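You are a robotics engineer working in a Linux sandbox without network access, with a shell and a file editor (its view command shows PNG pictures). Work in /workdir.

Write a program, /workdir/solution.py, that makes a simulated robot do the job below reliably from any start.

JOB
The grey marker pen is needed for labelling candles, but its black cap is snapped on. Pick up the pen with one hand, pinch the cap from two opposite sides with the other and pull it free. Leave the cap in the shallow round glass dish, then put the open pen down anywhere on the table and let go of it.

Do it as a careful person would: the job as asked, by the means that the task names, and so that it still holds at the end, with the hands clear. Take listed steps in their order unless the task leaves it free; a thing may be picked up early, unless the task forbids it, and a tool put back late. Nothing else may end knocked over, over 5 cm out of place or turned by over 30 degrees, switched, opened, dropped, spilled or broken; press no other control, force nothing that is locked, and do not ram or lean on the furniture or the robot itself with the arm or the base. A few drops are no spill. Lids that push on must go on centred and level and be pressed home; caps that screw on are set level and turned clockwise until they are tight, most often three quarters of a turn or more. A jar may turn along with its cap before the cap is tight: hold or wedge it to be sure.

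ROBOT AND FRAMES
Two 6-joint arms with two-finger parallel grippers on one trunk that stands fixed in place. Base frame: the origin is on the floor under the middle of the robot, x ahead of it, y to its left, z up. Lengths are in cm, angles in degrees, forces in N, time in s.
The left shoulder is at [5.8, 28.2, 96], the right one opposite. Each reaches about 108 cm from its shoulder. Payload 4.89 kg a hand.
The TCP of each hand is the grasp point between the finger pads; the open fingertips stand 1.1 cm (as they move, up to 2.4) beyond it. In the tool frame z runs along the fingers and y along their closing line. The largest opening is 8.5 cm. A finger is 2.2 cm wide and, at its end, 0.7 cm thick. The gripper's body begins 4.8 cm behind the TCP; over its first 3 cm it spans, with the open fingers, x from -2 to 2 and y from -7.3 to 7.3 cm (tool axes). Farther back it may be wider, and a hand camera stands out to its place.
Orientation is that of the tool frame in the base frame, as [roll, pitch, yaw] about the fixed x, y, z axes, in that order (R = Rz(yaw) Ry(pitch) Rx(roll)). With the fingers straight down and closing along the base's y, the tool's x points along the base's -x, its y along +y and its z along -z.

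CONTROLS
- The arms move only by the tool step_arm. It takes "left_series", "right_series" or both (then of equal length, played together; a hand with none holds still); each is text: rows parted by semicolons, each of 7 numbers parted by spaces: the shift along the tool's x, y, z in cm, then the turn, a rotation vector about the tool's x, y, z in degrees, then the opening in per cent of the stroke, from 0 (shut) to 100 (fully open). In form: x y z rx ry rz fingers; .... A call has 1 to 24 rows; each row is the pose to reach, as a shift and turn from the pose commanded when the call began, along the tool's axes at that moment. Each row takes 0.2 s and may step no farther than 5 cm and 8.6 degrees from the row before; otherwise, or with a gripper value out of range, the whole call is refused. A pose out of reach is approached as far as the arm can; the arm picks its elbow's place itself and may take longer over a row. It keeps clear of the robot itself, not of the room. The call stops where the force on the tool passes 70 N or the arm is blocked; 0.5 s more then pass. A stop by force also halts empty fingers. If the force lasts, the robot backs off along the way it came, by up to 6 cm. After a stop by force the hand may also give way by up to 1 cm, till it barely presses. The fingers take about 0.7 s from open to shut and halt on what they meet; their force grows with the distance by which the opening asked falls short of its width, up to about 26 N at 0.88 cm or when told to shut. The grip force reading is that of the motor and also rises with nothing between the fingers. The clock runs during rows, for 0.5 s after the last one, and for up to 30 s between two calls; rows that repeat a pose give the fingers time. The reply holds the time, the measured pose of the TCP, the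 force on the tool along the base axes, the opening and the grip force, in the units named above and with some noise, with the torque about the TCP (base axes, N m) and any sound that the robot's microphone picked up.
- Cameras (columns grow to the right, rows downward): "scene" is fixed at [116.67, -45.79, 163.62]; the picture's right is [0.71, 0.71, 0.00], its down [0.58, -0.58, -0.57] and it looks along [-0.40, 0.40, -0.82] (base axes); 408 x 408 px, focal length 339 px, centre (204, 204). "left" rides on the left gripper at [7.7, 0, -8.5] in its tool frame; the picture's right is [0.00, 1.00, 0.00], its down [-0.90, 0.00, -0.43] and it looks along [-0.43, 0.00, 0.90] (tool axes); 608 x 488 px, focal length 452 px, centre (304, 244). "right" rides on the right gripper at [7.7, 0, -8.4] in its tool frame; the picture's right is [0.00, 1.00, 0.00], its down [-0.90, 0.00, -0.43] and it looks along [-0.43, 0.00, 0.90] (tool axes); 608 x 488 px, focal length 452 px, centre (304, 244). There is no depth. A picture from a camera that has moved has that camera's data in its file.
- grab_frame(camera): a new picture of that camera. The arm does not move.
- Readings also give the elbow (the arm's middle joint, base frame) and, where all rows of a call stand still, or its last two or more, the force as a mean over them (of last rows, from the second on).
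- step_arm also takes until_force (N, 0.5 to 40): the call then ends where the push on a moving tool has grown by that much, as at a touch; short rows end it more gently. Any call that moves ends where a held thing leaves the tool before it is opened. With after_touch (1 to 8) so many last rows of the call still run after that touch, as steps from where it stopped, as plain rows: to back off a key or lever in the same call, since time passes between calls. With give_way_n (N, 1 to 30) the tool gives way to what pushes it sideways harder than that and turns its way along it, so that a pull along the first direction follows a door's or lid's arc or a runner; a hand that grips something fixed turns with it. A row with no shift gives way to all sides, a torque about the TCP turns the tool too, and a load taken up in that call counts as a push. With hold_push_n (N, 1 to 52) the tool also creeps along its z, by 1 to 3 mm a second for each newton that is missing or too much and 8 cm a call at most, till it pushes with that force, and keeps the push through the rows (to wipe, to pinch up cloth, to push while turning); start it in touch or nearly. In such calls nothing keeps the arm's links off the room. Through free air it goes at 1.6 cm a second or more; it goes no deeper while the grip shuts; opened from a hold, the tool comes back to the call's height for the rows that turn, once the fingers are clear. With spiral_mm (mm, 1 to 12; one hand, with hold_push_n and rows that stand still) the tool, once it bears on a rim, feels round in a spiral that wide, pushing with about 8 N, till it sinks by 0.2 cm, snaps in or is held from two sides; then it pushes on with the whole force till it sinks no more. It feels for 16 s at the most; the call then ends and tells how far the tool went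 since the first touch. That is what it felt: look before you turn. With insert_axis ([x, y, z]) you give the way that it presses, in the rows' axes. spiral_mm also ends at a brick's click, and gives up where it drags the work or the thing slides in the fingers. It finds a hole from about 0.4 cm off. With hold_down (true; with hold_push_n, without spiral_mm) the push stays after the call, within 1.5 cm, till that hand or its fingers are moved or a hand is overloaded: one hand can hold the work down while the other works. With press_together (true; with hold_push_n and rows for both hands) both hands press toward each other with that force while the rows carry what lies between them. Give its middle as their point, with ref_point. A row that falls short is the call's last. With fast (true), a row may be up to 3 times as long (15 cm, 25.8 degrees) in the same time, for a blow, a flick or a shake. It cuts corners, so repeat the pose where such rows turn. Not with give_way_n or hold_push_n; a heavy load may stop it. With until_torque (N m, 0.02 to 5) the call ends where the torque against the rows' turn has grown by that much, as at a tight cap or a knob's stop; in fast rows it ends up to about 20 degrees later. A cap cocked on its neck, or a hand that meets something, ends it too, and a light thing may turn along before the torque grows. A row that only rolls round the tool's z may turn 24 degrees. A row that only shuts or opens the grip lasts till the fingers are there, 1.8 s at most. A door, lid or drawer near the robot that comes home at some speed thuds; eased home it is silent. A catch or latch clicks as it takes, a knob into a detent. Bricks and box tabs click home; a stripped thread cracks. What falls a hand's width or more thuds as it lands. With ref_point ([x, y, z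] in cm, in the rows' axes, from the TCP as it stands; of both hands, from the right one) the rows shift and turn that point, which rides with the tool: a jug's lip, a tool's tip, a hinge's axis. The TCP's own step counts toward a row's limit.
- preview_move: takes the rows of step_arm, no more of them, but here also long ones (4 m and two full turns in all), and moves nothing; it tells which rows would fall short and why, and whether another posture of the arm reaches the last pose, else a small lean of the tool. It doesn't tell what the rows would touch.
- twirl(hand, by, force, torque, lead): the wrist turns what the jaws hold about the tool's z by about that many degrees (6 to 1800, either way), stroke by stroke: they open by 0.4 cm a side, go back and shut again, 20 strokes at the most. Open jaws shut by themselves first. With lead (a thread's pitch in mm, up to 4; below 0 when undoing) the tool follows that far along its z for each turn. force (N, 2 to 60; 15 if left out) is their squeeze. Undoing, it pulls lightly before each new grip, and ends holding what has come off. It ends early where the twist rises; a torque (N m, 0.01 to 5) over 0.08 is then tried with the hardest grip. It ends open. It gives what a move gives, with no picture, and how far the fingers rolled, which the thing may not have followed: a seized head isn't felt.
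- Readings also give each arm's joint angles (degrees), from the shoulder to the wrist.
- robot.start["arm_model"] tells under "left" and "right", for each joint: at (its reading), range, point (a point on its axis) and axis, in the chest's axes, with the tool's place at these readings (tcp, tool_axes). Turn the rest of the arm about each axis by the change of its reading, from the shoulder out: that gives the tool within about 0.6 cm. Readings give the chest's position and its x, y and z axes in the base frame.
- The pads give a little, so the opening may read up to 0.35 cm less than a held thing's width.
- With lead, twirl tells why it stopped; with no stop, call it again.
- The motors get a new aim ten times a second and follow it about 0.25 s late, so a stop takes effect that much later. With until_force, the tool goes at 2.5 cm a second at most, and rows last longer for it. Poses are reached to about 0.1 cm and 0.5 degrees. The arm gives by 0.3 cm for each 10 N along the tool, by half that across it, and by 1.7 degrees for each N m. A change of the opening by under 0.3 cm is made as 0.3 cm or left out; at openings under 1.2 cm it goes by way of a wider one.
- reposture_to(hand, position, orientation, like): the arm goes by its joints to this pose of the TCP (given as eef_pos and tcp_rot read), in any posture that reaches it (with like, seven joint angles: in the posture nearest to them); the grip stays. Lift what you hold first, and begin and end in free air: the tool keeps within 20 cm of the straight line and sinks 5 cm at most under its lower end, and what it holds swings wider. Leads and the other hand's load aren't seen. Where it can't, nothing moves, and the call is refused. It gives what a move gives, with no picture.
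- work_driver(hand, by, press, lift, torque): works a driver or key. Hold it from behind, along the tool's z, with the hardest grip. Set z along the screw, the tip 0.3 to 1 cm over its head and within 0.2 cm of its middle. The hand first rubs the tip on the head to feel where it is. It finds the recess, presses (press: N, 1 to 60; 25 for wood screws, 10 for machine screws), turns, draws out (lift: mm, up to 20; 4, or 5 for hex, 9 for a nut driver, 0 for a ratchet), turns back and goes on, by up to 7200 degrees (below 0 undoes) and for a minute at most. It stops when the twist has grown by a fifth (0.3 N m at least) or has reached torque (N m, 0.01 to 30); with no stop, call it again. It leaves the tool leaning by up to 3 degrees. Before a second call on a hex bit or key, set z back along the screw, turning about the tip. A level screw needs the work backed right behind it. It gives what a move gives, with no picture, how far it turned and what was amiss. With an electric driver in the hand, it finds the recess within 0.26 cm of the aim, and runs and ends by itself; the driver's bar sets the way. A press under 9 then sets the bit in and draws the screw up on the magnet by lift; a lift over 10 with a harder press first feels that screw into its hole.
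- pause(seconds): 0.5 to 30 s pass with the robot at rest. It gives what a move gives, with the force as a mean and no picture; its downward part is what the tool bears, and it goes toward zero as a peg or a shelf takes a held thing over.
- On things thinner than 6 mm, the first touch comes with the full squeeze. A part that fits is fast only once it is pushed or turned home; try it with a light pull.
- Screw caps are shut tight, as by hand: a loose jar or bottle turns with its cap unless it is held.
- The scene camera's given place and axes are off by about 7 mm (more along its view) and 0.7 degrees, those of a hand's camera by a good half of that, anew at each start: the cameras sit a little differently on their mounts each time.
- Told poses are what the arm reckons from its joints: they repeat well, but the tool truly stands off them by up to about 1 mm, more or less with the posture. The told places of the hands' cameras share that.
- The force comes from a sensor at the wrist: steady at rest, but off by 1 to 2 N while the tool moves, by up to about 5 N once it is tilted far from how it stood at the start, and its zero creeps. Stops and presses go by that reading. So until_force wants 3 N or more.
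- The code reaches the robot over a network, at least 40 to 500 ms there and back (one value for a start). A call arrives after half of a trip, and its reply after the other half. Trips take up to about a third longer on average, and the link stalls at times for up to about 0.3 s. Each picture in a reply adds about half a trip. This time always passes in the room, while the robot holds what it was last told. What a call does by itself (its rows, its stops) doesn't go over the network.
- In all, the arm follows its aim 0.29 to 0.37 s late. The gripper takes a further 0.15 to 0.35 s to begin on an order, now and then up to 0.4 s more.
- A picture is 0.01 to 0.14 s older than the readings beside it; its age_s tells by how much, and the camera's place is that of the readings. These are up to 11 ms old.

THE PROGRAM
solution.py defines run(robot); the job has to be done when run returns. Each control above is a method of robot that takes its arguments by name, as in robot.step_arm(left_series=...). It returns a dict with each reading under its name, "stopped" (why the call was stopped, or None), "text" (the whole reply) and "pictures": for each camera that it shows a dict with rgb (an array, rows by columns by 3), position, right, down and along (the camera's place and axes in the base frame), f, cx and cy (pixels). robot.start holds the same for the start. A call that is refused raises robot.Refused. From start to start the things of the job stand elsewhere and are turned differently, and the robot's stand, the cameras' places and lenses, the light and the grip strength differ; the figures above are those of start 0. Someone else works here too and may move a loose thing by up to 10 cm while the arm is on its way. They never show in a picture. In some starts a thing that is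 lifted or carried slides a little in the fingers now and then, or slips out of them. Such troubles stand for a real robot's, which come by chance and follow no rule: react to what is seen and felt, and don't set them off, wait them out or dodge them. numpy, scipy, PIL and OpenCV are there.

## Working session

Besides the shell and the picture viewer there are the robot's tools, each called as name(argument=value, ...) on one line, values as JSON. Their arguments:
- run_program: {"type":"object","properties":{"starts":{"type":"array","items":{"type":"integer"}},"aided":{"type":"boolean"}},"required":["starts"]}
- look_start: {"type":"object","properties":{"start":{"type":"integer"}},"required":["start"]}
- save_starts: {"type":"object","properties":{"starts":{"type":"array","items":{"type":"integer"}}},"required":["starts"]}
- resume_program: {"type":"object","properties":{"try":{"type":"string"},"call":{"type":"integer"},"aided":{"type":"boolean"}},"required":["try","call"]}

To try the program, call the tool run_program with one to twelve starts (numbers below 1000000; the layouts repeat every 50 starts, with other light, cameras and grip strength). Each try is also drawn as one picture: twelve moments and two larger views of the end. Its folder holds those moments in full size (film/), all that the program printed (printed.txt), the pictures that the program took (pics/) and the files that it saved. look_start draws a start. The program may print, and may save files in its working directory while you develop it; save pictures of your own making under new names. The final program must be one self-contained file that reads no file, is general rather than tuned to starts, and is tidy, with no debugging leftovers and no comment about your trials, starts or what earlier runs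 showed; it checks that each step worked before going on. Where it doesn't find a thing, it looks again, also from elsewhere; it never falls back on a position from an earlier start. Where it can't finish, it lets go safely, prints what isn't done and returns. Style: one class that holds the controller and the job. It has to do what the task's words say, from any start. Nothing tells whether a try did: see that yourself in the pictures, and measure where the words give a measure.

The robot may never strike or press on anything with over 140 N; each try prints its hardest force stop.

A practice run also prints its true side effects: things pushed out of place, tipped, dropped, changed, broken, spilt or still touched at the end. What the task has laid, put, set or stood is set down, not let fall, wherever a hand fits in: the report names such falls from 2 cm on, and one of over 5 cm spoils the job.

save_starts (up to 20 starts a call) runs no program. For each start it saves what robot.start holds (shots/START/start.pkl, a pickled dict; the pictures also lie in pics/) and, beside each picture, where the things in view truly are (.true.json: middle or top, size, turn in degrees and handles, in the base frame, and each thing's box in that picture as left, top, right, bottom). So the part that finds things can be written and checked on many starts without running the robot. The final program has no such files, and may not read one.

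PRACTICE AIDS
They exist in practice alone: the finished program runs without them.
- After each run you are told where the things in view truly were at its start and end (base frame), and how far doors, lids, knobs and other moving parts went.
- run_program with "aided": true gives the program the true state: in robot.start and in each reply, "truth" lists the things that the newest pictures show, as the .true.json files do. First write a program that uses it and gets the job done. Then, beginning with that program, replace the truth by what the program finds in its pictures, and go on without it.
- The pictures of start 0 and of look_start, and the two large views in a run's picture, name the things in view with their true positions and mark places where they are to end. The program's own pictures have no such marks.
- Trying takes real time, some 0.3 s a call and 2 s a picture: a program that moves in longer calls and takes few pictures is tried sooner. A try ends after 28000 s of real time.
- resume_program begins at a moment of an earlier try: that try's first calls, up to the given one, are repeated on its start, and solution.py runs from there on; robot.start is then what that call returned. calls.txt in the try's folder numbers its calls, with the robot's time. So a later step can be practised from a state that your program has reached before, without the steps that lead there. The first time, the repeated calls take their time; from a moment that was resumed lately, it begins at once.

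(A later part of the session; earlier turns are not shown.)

```bash
cd /workdir && wc -l dev/*.py && cat dev/p1.py
```

```text
   89 dev/base.py
   65 dev/dbg.py
   19 dev/e1.py
   26 dev/e2.py
   13 dev/e3.py
   14 dev/e4.py
   17 dev/e5.py
   10 dev/mont.py
   28 dev/off.py
  218 dev/p1.py
  346 dev/p2.py
  717 dev/p3.py
   35 dev/sim.py
  225 dev/vis.py
 1822 total
"""Uncap the marker pen, leave its cap in the glass dish and lay the open pen on the table.

Lengths are in cm, angles in degrees, places in the base frame.
"""
import contextlib
import itertools
from collections import namedtuple
from types import SimpleNamespace

import cv2
import numpy as np
from scipy import ndimage
from scipy.optimize import least_squares
from scipy.spatial import cKDTree
from scipy.spatial.transform import Rotation

UP = np.array([0.0, 0.0, 1.0])
OTHER = {"left": "right", "right": "left"}

# The pen and its parts, as stretches of its axis. That runs from the middle of the seated cap to the
# rear end. HUNG is the open pen with its cap hanging loosely on the nib.
CAP, BARREL, PEN, HUNG = (-1.85, 1.85), (-0.45, 12.05), (-1.85, 12.05), (-2.45, 12.05)
NAMES = {CAP: "the cap", BARREL: "the open pen", PEN: "the pen", HUNG: "the pen"}
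PEN_RADIUS = 0.55
# The dish: the radii of its flat bottom and its rim, and their heights over the table.
DISH_RADII, DISH_HEIGHTS = (2.9, 4.22), (0.3, 1.25)

# The arm's links, the joints that move, and the hand camera's place and axes in the tool frame.
UPPER_ARM, FOREARM, WRIST_OFFSET, WRIST, TOOL = 42.5, 39.2, 13.4, 10.0, 24.2
JOINTS = [0, 1, 3, 4, 5, 6]
STROKE = 8.5
CAMERA_AT = np.array([7.68, 0.0, -8.46])
CAMERA_AXES = Rotation.from_euler("zy", [90, -25.49], degrees=True).as_matrix()

# Postures with the hand high over the table: at rest, and two arcs along which the base joint
# sweeps the camera by the given step while the arm alternates between two postures.
REST = np.array([-20.0, 10, 80, 92, 90, 0])
ARCS = ((5.0, (25, 51, 77, 90, 0), (32, 39, 72, 90, 0)), (-3.7, (28, 60, 119, 90, 168), (35, 50, 116, 90, 168)))

# The mapped part of the room, and the size of the map's cells.
MAP_LOW, MAP_HIGH, CELL = np.array([55.0, -75, 70]), np.array([140.0, 65, 112]), 0.5

# A grip: its spot on the pen's axis, the way along the axis that the hand leans toward and has its
# camera on, that lean from the upright, and how far the fingertips pass the axis.
Grip = namedtuple("Grip", "spot inward lean depth")
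TIP_GRIP = Grip(-0.45, 1, 0, 0.9)
FRONT_GRIP = Grip(3.4, 1, 30, 0.7)
MIDDLE_GRIP = Grip(6.6, 1, 0, 0.7)
REAR_GRIP = Grip(10.6, -1, 0, 0.9)
CAP_GRIP = Grip(-0.25, 1, 50, 0.2)      # slanted, so that the hand reaches far forward with the cap
END_GRIP = Grip(10.2, -1, 95, 0)        # from behind, so that the pen lengthens the fingers

BLOCKED = 100.0     # a plan that costs this much would touch something or is out of reach
OPEN = 3.2          # the opening with which a hand goes round the pen
STANDOFF = 6.0      # how far from its goal a hand starts to close in
PULL = 4.5          # how far the cap is pulled
SAFE_SLOPE = 22.0   # the pen may point down this steeply and keep a loose cap


# ---------------------------------------------------------------------------------------------
# Geometry

def dot(a, b):
    return (a * b).sum(-1)


def length(v):
    return np.linalg.norm(v, axis=-1)


def unit(v):
    return v / length(v)[..., None]


def apply(axes, v):
    return (axes @ v[..., None])[..., 0]


def heading(yaw, dip):
    """The direction with this compass angle that points `dip` below the horizon."""
    yaw, dip = np.broadcast_arrays(np.radians(yaw), np.radians(dip))
    return np.stack([np.cos(yaw) * np.cos(dip), np.sin(yaw) * np.cos(dip), -np.sin(dip)], -1)


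def yaw_dip(direction):
    x, y, z = np.moveaxis(direction, -1, 0)
    return np.degrees(np.arctan2(y, x)), np.degrees(np.arctan2(-z, np.hypot(x, y)))


def turned(order, *angles):
    """Rotation matrices from turns about the named axes, each taken in the frame left by the last."""
    angles = np.stack(np.broadcast_arrays(*angles), -1)
    flat = Rotation.from_euler(order, angles.reshape(-1, len(order)), degrees=True).as_matrix()
    return flat.reshape(angles.shape[:-1] + (3, 3))


def lattice(low, high, step):
    return np.stack(np.meshgrid(*[np.arange(a, b, step) for a, b in zip(low, high)], indexing="ij"), -1)


def climb(score, start, spread, rounds=12, count=300):
    """Maximise a vectorised score by the cross-entropy method; gives the best point and its score."""
    rng = np.random.default_rng(0)
    best = mean = np.array(start, float)
    scatter = np.diag(np.square(spread))
    for _ in range(rounds):
        trials = rng.multivariate_normal(mean, scatter, count)
        trials[0] = best
        scores = score(trials)
        elite = trials[np.argsort(-scores)[:count // 10]]
        offsets = elite - mean
        best, mean = elite[0], elite.mean(0)
        scatter = 0.85 * offsets.T @ offsets / len(elite) + 0.15 * scatter
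    return best, scores.max()


# ---------------------------------------------------------------------------------------------
# Kinematics and the robot's shape

def forward(arm, q):
    """The TCP, the tool's axes, and the elbow and the three wrist joints at joint angles q."""
    bearing = heading(arm.side * q[..., 0], 0)
    across = np.cross(UP, bearing)
    q = np.radians(q)[..., None]

    def link(angle):
        return bearing * np.sin(angle) + UP * np.cos(angle)

    bend = q[..., 1, :] + q[..., 2, :]
    neck = link(bend - q[..., 3, :] + np.pi / 2)
    elbow = arm.base + UPPER_ARM * link(q[..., 1, :])
    wrist1 = elbow + FOREARM * link(bend)
    wrist2 = wrist1 + arm.side * WRIST_OFFSET * across
    wrist3 = wrist2 + WRIST * neck
    z = np.sin(q[..., 4, :]) * np.cross(across, neck) + arm.side * np.cos(q[..., 4, :]) * across
    x = -np.cos(q[..., 5, :]) * neck - arm.side * np.sin(q[..., 5, :]) * np.cross(z, neck)
    return wrist3 + TOOL * z, np.stack([x, np.cross(z, x), z], -1), (elbow, wrist1, wrist2, wrist3)


def inverse(arm, tcp, axes):
    """The joint angles (elbow up) for a pose, and how much farther the arm could stretch."""
    x, z = axes[..., 0], axes[..., 2]
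    wrist3 = tcp - TOOL * z - arm.base
    swing = np.arcsin(np.clip(arm.side * WRIST_OFFSET / length(wrist3[..., :2]), -1, 1))
    yaw = np.arctan2(wrist3[..., 1], wrist3[..., 0]) - swing
    bearing = heading(np.degrees(yaw), 0)
    across = np.cross(UP, bearing)
    neck = unit(np.cross(z, across))
    out, up = dot(wrist3 - WRIST * neck, bearing), (wrist3 - WRIST * neck)[..., 2]
    span = np.hypot(out, up)
    elbow = np.arccos(np.clip((span ** 2 - UPPER_ARM ** 2 - FOREARM ** 2) / (2 * UPPER_ARM * FOREARM), -1, 1))
    shoulder = np.arctan2(out, up) - np.arctan2(FOREARM * np.sin(elbow), UPPER_ARM + FOREARM * np.cos(elbow))
    pitch = shoulder + elbow + np.pi / 2 - np.arctan2(dot(neck, bearing), neck[..., 2])
    sway = np.arccos(np.clip(arm.side * dot(z, across), -1, 1))
    roll = np.arctan2(-arm.side * dot(x, np.cross(z, neck)), -dot(x, neck))
    q = np.degrees(np.stack([arm.side * yaw, shoulder, elbow, pitch, sway, roll], -1))
    return q, UPPER_ARM + FOREARM - span


def fingertip(width):
    """How far the fingertips stand beyond the TCP at this opening."""
    return np.sqrt(5.7 ** 2 - (width / 2 - 0.55) ** 2) - 3.26


def tool_shape(width, load):
    """Balls that cover a hand and its load: x, y, z in the tool frame, radius, and the room wished."""
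    y, z = width / 2, fingertip(width)
    finger = [(x, y + 0.35, z - back, 0.4, 0.5) for x in (-0.7, 0.7) for back in (0.4, 1.4, 2.4)]
    finger += [(0, y + 0.95, z - 3.0, 1.1, 0.7), (0, y + 1.6, z - 4.8, 1.6, 1.0),
               (0, y / 2 + 1.0, z / 2 - 6.1, 2.1, 1.0), (0, 0.7 * y + 3.7, 1.3 * z - 7.8, 1.5, 1.0),
               (0, 0.15 * y + 5.5, 1.8 * z - 10.6, 1.5, 1.2)]
    body = [(0, 0, -back, 4.2, 1.5) for back in (10, 13.5, 17, 20.5, 23.5, 26.2)]
    body += [(-3.2, 0, -9.7, 2.9, 1.5), (4.8, 0, -11, 2.4, 1.5), (8.3, 1, -9.7, 2.5, 1.5), (8.3, -1, -9.7, 2.5, 1.5)]
    if load:
        first, last = load.span[0] + 0.4, load.span[1] - 0.4
        steps = np.linspace(first, last, 2 + int((last - first) / 1.3))
        body += [(*(load.at + t * load.axis), PEN_RADIUS, 0.8) for t in steps]
    return np.concatenate([finger, np.multiply(finger, [1, -1, 1, 1, 1]), body])


def robot_shape(arm, q, width, load):
    """Balls that cover an arm, its hand and its load: centres, radii and the room wished."""
    tcp, axes, (elbow, wrist1, wrist2, wrist3) = forward(arm, q)
    balls = tool_shape(width, load)
    fore, across = unit(wrist1 - elbow), unit(wrist2 - wrist1)
    links = [(wrist1 - back * fore, 4.1) for back in (13, 17, 21, 25, 29)]
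    links += [(wrist1 - back * fore - 0.5 * across, 6.1) for back in (-2.3, 2.1, 6.5)]
    links += [(wrist1 + out * across, 4.2) for out in (6, 9.5)]
    links += [(wrist2 + t * (wrist3 - wrist2), 4.2) for t in (-0.1, 0.3, 0.65)]
    centres, radii = zip(*links)
    centres = np.concatenate([tcp[..., None, :] + balls[:, :3] @ np.swapaxes(axes, -1, -2), np.stack(centres, -2)], -2)
    return centres, np.r_[balls[:, 3], radii], np.r_[balls[:, 4], [1.5] * len(links)]


def grip_pose(pen, grip, tilt):
    """The pose for a grip on the pen, the hand tilted about the pen's axis from straight above."""
    axis = heading(pen[..., 3], pen[..., 4])
    axes = turned("ZY", *yaw_dip(axis * np.asarray(grip.inward)[..., None])) @ turned("XY", 180 + tilt, grip.lean)
    back = np.asarray(fingertip(2 * PEN_RADIUS) - grip.depth)
    return pen[..., :3] + axis * np.asarray(grip.spot)[..., None] - back[..., None] * axes[..., 2], axes


def carry_pose(load, pen, roll):
    """The pose of the hand that brings its load to this pose; at roll 0 the hand is above it."""
    side = np.array([0.0, 1, 0]) * np.sign(load.axis[0] + load.axis[2])
    side = unit(side - load.axis * dot(side, load.axis))
    axes = turned("ZYX", pen[..., 3], pen[..., 4], 180 + roll) @ np.array([load.axis, side, np.cross(load.axis, side)])
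    return pen[..., :3] - apply(axes, load.at), axes


def as_load(pen, span, grip, tcp, axes):
    """That part of the pen as the load of a hand at this pose."""
    return SimpleNamespace(at=(pen[:3] - tcp) @ axes, axis=heading(*pen[3:]) @ axes, span=span, grip=grip)


def stretch(pen, span):
    """Points along a part of the pen at this pose (the cap's middle, yaw and dip)."""
    return pen[..., None, :3] + heading(pen[..., 3:4], pen[..., 4:5]) * np.linspace(*span, 15)[:, None]
```

```bash
cd /workdir && cat dev/p2.py
```

```text
# ---------------------------------------------------------------------------------------------
# Pictures

def make_view(hand, picture, mount, shapes):
    """A picture with its camera's pose; its mask leaves out what the given balls hide."""
    rgb = np.asarray(picture["rgb"], np.uint8)
    axes = Rotation.from_matrix(np.column_stack([picture["right"], picture["down"], picture["along"]]))
    view = SimpleNamespace(hand=hand, told=(np.array(picture["position"]), axes.as_matrix()), f=picture["f"],
                           centre=np.array([picture["cx"], picture["cy"]]) - 0.5,
                           grey=cv2.cvtColor(rgb, cv2.COLOR_RGB2GRAY), mask=np.ones(rgb.shape[:2], np.uint8))
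    remount(view, mount)
    for centres, radii, _ in shapes:
        depths = (centres - view.at) @ view.axes[:, 2]
        for pixel, radius, depth in zip(project(view, centres), radii, depths):
            if depth > radius + 2:
                cv2.circle(view.mask, tuple(int(p) for p in pixel), int(view.f * (radius + 0.15) / depth), 0, -1)
    log = np.log(cv2.GaussianBlur(rgb.astype(np.float32), (0, 0), 0.7) + 20)
    view.light = log.mean(-1)
    view.level = np.percentile(view.light[::4, ::4], 75)
    view.tint = 2.5 * log - 2 * view.light[..., None]
    blue = log[..., 2] - (log[..., 0] + log[..., 1]) / 2
    view.blue = np.clip((blue - np.median(blue[view.light >= view.level]) - 0.1) / 0.15, 0, 1)
    return view


def remount(view, mount):
    """Correct the told pose of the camera by the shift and turn of its mount."""
    at, axes = view.told
    view.at = at + axes @ mount[:3]
    view.axes = axes @ Rotation.from_rotvec(mount[3:], degrees=True).as_matrix()


def project(view, points):
    local = (points - view.at) @ view.axes
    return local[..., :2] / np.maximum(local[..., 2:], 1e-3) * view.f + view.centre


def rays(view, pixels):
    flat = (pixels - view.centre) / view.f
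    return np.concatenate([flat, np.ones_like(flat[..., :1])], -1) @ view.axes.T


def at_height(view, pixels, z):
    ray = rays(view, pixels)
    return view.at + ray * ((z - view.at[2]) / np.minimum(ray[..., 2], -1e-3))[..., None]


def plane_to_picture(view, z):
    lens = np.array([[view.f, 0, view.centre[0]], [0, view.f, view.centre[1]], [0, 0, 1]])
    return lens @ view.axes.T @ np.array([[1, 0, -view.at[0]], [0, 1, -view.at[1]], [0, 0, z - view.at[2]]])


def warp(image, homography, shape):
    return cv2.warpPerspective(image, homography, shape[::-1], flags=cv2.INTER_LINEAR | cv2.WARP_INVERSE_MAP)


def from_above(view, image, cells, z):
    """The image as it falls on a level lattice of cells at height z."""
    (x, y), step = cells[0, 0], cells[1, 0, 0] - cells[0, 0, 0]
    return warp(image, plane_to_picture(view, z) @ [[0, step, x], [step, 0, y], [0, 0, 1]], cells.shape[:2])


def sample(image, pixels):
    """The image's values at any array of pixel places; zero outside it."""
    flat = pixels.reshape(-1, 2).astype(np.float32)
    table = np.pad(flat, ((0, -len(flat) % 1024), (0, 0))).reshape(-1, 1024, 2)
    values = cv2.remap(image, table, None, cv2.INTER_LINEAR).reshape((-1,) + image.shape[2:])
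    return values[:len(flat)].reshape(pixels.shape[:-1] + image.shape[2:])


def gradient(image):
    return np.stack([cv2.Sobel(image, cv2.CV_32F, 1, 0), cv2.Sobel(image, cv2.CV_32F, 0, 1)], -1) / 8


def showing(views, point, count):
    """Some of the views that show the point: near ones, from directions as different as may be."""
    def worth(view):
        sight = unit(point - view.at)
        return min((length(sight - unit(point - other.at)) for other in chosen), default=1) / length(point - view.at)

    views, chosen = [view for view in views if sample(view.mask, project(view, point))], []
    for _ in range(min(count, len(views))):
        chosen.append(max(views, key=worth))
    return chosen


def mount_shift(views, turn):
    """The camera's shift on its mount, from where the edges of the open fingers show."""
    edges = np.median([gradient(np.log(view.grey + np.float32(12))) for view in views], 0).astype(np.float32)
    camera = SimpleNamespace(told=(CAMERA_AT, CAMERA_AXES), f=views[0].f, centre=views[0].centre)
    remount(camera, np.r_[0, 0, 0, turn])
    outline = np.array([[(-1.1, 4.26, 0.4), (-1.1, 4.26, -1.6), (0, -1, 0)],
                        [(0.5, 4.26, 1.1), (-0.5, 4.26, 1.1), (0, -1, 0)],
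                        [(0.93, 4.35, 0.93), (0.93, 4.9, 0.93), (1, 0, 1)]])
    first, last, outward = np.concatenate([outline, outline * [1, -1, 1]]).transpose(1, 0, 2)
    points = np.linspace(first, last, 12, axis=1)
    normal = unit(project(camera, last) - project(camera, first))[:, ::-1] * [1, -1]
    normal *= np.sign(dot(normal, project(camera, first + 0.1 * outward) - project(camera, first)))[:, None]
    shift = np.zeros(3)
    for reach, step, blur in ((1.2, 0.08, 2.5), (0.12, 0.015, 1.0)):
        trials = shift + lattice([-reach] * 3, [reach + step / 2] * 3, step).reshape(-1, 3)
        pixels = project(camera, points - (trials @ CAMERA_AXES.T)[:, None, None])
        rise = dot(sample(cv2.GaussianBlur(edges, (0, 0), blur), pixels), normal[:, None])
        shift = trials[np.sqrt(np.maximum(rise, 0)).mean((1, 2)).argmax()]
    return shift


def calibrate(views):
    """How both cameras sit on their mounts: turns from matched features, shifts from the fingers."""
    def miss(one, two, first, second):
        baseline, ray = two.at - one.at, rays(two, second)
        plane, other_plane = np.cross(baseline, rays(one, first)), np.cross(baseline, ray)
        scale = np.hypot(length(plane @ two.axes[:, :2]), length(other_plane @ one.axes[:, :2]))
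        return dot(plane, ray) * one.f / scale

    def misses(turns):
        mounts["left"][3:], mounts["right"][3:] = turns[:3], turns[3:]
        for view in views:
            remount(view, mounts[view.hand])
        return np.concatenate([miss(*pair) for pair in pairs] + [turns])

    sift, features, pairs = cv2.SIFT_create(900, contrastThreshold=0.02), [], []
    for view in views:
        spots, looks = sift.detectAndCompute(view.grey, view.mask)
        if len(spots) >= 8:
            features.append((view, np.array([spot.pt for spot in spots]) - 0.25, looks))
    for (one, spots, looks), (two, other_spots, other_looks) in itertools.combinations(features, 2):
        if 4 < length(one.at - two.at) < 40:
            nearest = cv2.BFMatcher().knnMatch(looks, other_looks, 2)
            matches = [a for a, b in nearest if a.distance < 0.7 * b.distance]
            first, second = spots[[m.queryIdx for m in matches]], other_spots[[m.trainIdx for m in matches]]
            near = np.abs(miss(one, two, first, second)) < 15
            if near.sum() >= 8:
                pairs.append((one, two, first[near], second[near]))
    mounts, turns = {hand: np.zeros(6) for hand in OTHER}, np.zeros(6)
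    for scale in (1.5, 0.5, 0.4):
        for hand, mount in mounts.items():
            mount[:3] = mount_shift([view for view in views if view.hand == hand], mount[3:])
        turns = least_squares(misses, turns, loss="cauchy", f_scale=scale, max_nfev=12).x
        misses(turns)
    return mounts


def edge_points(view, views, scale=0.67, window=(7, 7)):
    """Where the view's edges lie in the room, by sweeping a level plane through its neighbours."""
    def texture(of):
        grey = cv2.GaussianBlur(of.grey.astype(np.float32), (0, 0), 0.6)
        grey = np.log(cv2.resize(grey, None, fx=scale, fy=scale, interpolation=cv2.INTER_AREA) + 25)
        mask = cv2.resize(of.mask, grey.shape[::-1], interpolation=cv2.INTER_NEAREST)
        detail = grey - cv2.GaussianBlur(grey, (0, 0), 2.5)
        return grey, mask, mask * detail / np.sqrt(cv2.blur(detail ** 2, window) + 0.008 ** 2)

    grey, mask, own = texture(view)
    strength = length(gradient(grey))
    edge = (strength > np.maximum(0.016, 0.7 * cv2.dilate(strength, None))) & (cv2.erode(mask, np.ones((9, 9))) > 0)
    index = np.flatnonzero(edge)
    pixels = (np.argwhere(edge)[:, ::-1] + 0.5) / scale - 0.5
    neighbours = sorted(views, key=lambda other: length(other.at - view.at))[1:5]
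    shrink = np.array([[scale, 0, scale / 2 - 0.5], [0, scale, scale / 2 - 0.5], [0, 0, 1]])
    heights = view.at[2] - 1 / np.linspace(1 / (view.at[2] - 40), 1 / max(view.at[2] - 106, 16), 90)
    match = np.empty((len(heights), len(neighbours), len(index)), np.float32)
    for n, other in enumerate(neighbours):
        pattern = texture(other)[2]
        for k, z in enumerate(heights):
            link = shrink @ plane_to_picture(other, z) @ np.linalg.inv(shrink @ plane_to_picture(view, z))
            seen = warp(pattern, link, own.shape)
            power = cv2.blur(seen * seen, window).ravel()[index] + 0.1
            match[k, n] = cv2.blur(seen * own, window).ravel()[index] / np.sqrt(power)
    match = np.sort(match, 1)[:, -2:].mean(1) / np.sqrt(cv2.blur(own * own, window).ravel()[index] + 0.1)
    levels, level = np.arange(len(heights)), match[1:-1].argmax(0) + 1
    below, best, above = (match[level + k, np.arange(len(index))] for k in (-1, 0, 1))
    rival = np.where(np.abs(levels[:, None] - level) > 4, match, 0).max(0)
    sure = (best > 0.65) & (best > rival + 0.08) & (best > np.maximum(below, above))
    level = level + 0.5 * (below - above) / np.minimum(below - 2 * best + above, -1e-6)
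    return at_height(view, pixels[sure], np.interp(level[sure], levels, heights))


def point_cloud(views):
    """The edge points on which at least three views agree."""
    clouds = [edge_points(view, views) for view in views]
    points = np.concatenate(clouds)
    votes = sum(cKDTree(cloud).query(points, distance_upper_bound=0.45)[0] < 1 for cloud in clouds)
    return points[(votes >= 3) & (points > MAP_LOW).all(1) & (points < MAP_HIGH).all(1)]


def peaks(scores, apart, count):
    """The indices of the highest scores that lie some cells apart."""
    tops = np.argwhere((scores == ndimage.maximum_filter(scores, 2 * apart + 1)) & (scores > 0))
    return sorted(map(tuple, tops), key=lambda index: -scores[index])[:count]


def table_height(points):
    """The lowest height at which many of the points lie."""
    counts, heights = np.histogram(points[:, 2], np.arange(MAP_LOW[2], MAP_HIGH[2], 0.2))
    counts = ndimage.gaussian_filter1d(counts, 1.5)
    return heights[min(index for index, in peaks(counts - counts.max() / 2, 2, 9))]


def rim_scores(views, centres):
    """How clearly the views show the dish's rim, a thin dark ring, around each of these centres."""
    spokes, found, seen = heading(np.arange(0, 360, 6), 0), 0, 25
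    for view in views:
        rings = [project(view, centres[:, None] + spokes * (DISH_RADII[1] + d)) for d in (-0.3, 0, 0.3)]
        inner, middle, outer = (sample(view.light, ring) for ring in rings)
        clear = sample(view.mask, rings[0]) * sample(view.mask, rings[2])
        found += (np.tanh(np.maximum(np.minimum(inner, outer) - middle, 0) / 0.07) * clear).sum(1)
        seen += clear.sum(1)
    return found / seen


def find_rim(views, low, high, z, doubt):
    """The centre of the dish's rim, within a rectangle and at height z give or take `doubt`, and its score."""
    step = 0.15
    cells = lattice(low, high, step)

    def moved(image, offset):
        return cv2.warpAffine(image, np.c_[np.eye(2), offset[1::-1] / step], image.shape[::-1])

    maps = [(from_above(view, view.light, cells, z),
             from_above(view, cv2.erode(view.mask, np.ones((9, 9)), borderValue=0), cells, z)) for view in views]
    maps = [(light, mask) for light, mask in maps if mask.any()]
    votes = np.zeros(cells.shape[:2], np.float32)
    for spoke in heading(np.arange(0, 180, 9), 0):
        line, seen = np.zeros_like(votes), 0.5
        for light, mask in maps:
            dip = np.minimum(moved(light, 0.3 * spoke), moved(light, -0.3 * spoke)) - light
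            line += np.tanh(np.maximum(dip, 0) / 0.07) * mask
            seen += mask
        line = np.minimum(cv2.dilate(line / seen, np.ones((2, 2))), 0.55)
        votes += moved(line, DISH_RADII[1] * spoke) + moved(line, -DISH_RADII[1] * spoke)
    fits = [(None, 0.0)]
    for index in peaks(votes, 12, 4):
        near = showing(views, np.r_[cells[index], z], 8) or views[:8]
        fits.append(climb(lambda c: rim_scores(near, c), np.r_[cells[index], z], (0.15, 0.15, doubt), 6, 150))
    return max(fits, key=lambda fit: fit[1])


def pen_scores(views, middles, axes, span, blur):
    """How well the views show this part of the pen at each place of the cap's middle and each axis.

    The cap and the nib are dark; the barrel is light, has an outline and bears blue letters.
    """
    middles, axes = middles[:, None], axes[:, None]

    def along(first, last, count):
        return middles + axes * np.linspace(first, last, count)[:, None]

    found, seen = 0, 1.0
    for view in views:
        def read(image, points):
            pixels = project(view, points)
            return sample(image, pixels), sample(view.mask, pixels)

        def rise(image, points, offset):
            (outer, outer_clear), (inner, inner_clear) = read(image, points + offset), read(image, points - offset)
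            return outer - inner, outer_clear * inner_clear

        def dark_border(points, offset):
            step, clear = rise(view.light, points, offset)
            return np.tanh(step / 0.6), clear

        def outline(points, offset):
            step, clear = rise(view.tint, points, offset)
            runs = step.reshape(len(step), -1, 3, 3).mean(2)
            return np.repeat(np.tanh(length(runs) / 0.15), 3, 1), clear

        def end(t, outward, radius, bend):
            """Three points on the curved line where a part ends."""
            bulge = bend * radius * np.abs(slant) * lengthen * np.array([[0.87], [1], [0.87]])
            return along(t, t, 1) + side * radius * np.array([[-0.5], [0], [0.5]]) + axes * bulge, \
                outward * axes * gap * lengthen

        sight = unit(along(np.mean(span), 0, 1) - view.at)
        side, slant = unit(np.cross(axes, sight)), dot(axes, sight)[..., None]
        gap = np.maximum(blur, 1.3 * length(along(np.mean(span), 0, 1) - view.at)[..., None] / view.f)
        lengthen = 1 / np.sqrt(1.01 - slant ** 2)
        cues = []
        if span == BARREL:
            cues += [dark_border(along(-0.1, 0.7, 3) + s * side * 0.15, s * side * (gap + 0.1)) for s in (1, -1)]
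        else:
            tip, mouth = span[0], span[0] + CAP[1] - CAP[0]
            cues += [dark_border(along(tip + 0.65, mouth - 0.15, 6) + s * side * PEN_RADIUS, s * side * gap)
                     for s in (1, -1)]
            cues.append(dark_border(*end(tip, -1, 0.42, -1)))
            cues.append(dark_border(*end(mouth, 1, PEN_RADIUS, 1 if span == CAP else -np.sign(slant))))
            tone, clear = read(view.light, along(tip + 0.65, mouth - 0.35, 6))
            cues.append((np.clip((view.level - 0.6 - tone) / 0.4, -1, 1), clear))
        if span != CAP:
            for first, last in ((2.2, 6.6), (7.0, 11.2)):
                cues += [outline(along(first, last, 9) + s * side * 0.52, s * side * gap * 0.8) for s in (1, -1)]
            cues.append(outline(*end(BARREL[1], 1, 0.38, 1)))
            tone, clear = read(view.light, along(2.2, 11.2, 12))
            cues.append((np.clip((tone - view.level + 0.9) / 0.4, -1, 1), clear))
            letters = along(3.1, 6.1, 8)
            blue = np.array([read(view.blue, letters + side * d)[0] for d in (-0.35, 0, 0.35, -0.65 - gap, 0.65 + gap)])
            cues.append((1.5 * (blue[:3].max(0) - blue[3:].max(0)), read(view.light, letters)[1]))
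        found += sum((value * clear).mean(1) for value, clear in cues)
        seen += sum(0.7 * clear.mean(1) + 0.3 for _, clear in cues)
    return found / seen


def fit_pen(views, pen, span, spread, normal):
    """The pose near this one that fits the views best, and its score; it leans to the plane of `normal`."""
    def score(ends):
        middles, axes = ends[:, :3], unit(ends[:, 3:] - ends[:, :3])
        return pen_scores(views, middles, axes, span, blur) - 0.08 * np.tanh(np.abs(axes @ normal) / 0.15)

    ends = np.r_[pen[:3], pen[:3] + span[1] * heading(*pen[3:])]
    for blur, share in ((0.35, 1.0), (0.17, 0.45), (0.09, 0.2)):
        ends, _ = climb(score, ends, np.full(6, share * spread), 8)
    axis = unit(ends[3:] - ends[:3])
    return np.r_[ends[:3], yaw_dip(axis)], pen_scores(views, ends[None, :3], axis[None], span, 0.17)[0]


def find_part(views, low, high, heights, span):
    """The pose and score of a part of the pen that lies within a rectangle and these heights."""
    cells, yaws = lattice(low, high, 0.25), np.arange(0, 180, 15)
    patch, kernels = lattice((-3, -3), (3.1, 3.1), 0.25), []
    for yaw in yaws:
        along, aside = np.abs(patch @ heading(yaw, 0)[:2]), np.abs(patch @ heading(yaw + 90, 0)[:2])
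        inside = (along < 1.6) & (aside < 0.4)
        around = (along < 2.9) & (aside < 1.4) & ((aside > 0.85) | (along > 2.2))
        kernels.append(inside / inside.sum() - around / around.sum())
    if span == BARREL:
        marks, offset, least = [view.blue * view.mask for view in views], 4.6, 0.1
    else:
        marks = [np.clip((view.level - 0.45 - view.light) / 0.5, 0, 1).astype(np.float32) * view.mask for view in views]
        offset, least = 0, 0.3
    fits, scores = [(None, 0.0)], []
    for z in heights:
        count = np.sum([from_above(view, view.mask, cells, z) for view in views], 0)
        mark = sum(from_above(view, mark, cells, z) for view, mark in zip(views, marks)) / np.maximum(count, 2)
        scores.append([cv2.filter2D(mark.astype(np.float32), -1, kernel) for kernel in kernels])
    scores = np.array(scores)
    for index in peaks(scores.max((0, 1)) - least, 6, 6):
        level, turn = np.unravel_index(scores[..., index[0], index[1]].argmax(), scores.shape[:2])
        spot = np.r_[cells[index], heights[level]]
        near = showing(views, spot, 8)
        if len(near) >= 2:
            turns = yaws[turn] + np.r_[-12:13:3, 168:193:3]
            middles = spot - offset * heading(turns, 0)
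            best = pen_scores(near, middles, heading(turns, 0), span, 0.35).argmax()
            fits.append(fit_pen(near, np.r_[middles[best], turns[best], 0], span, 0.4, UP))
    return max(fits, key=lambda fit: fit[1])
```

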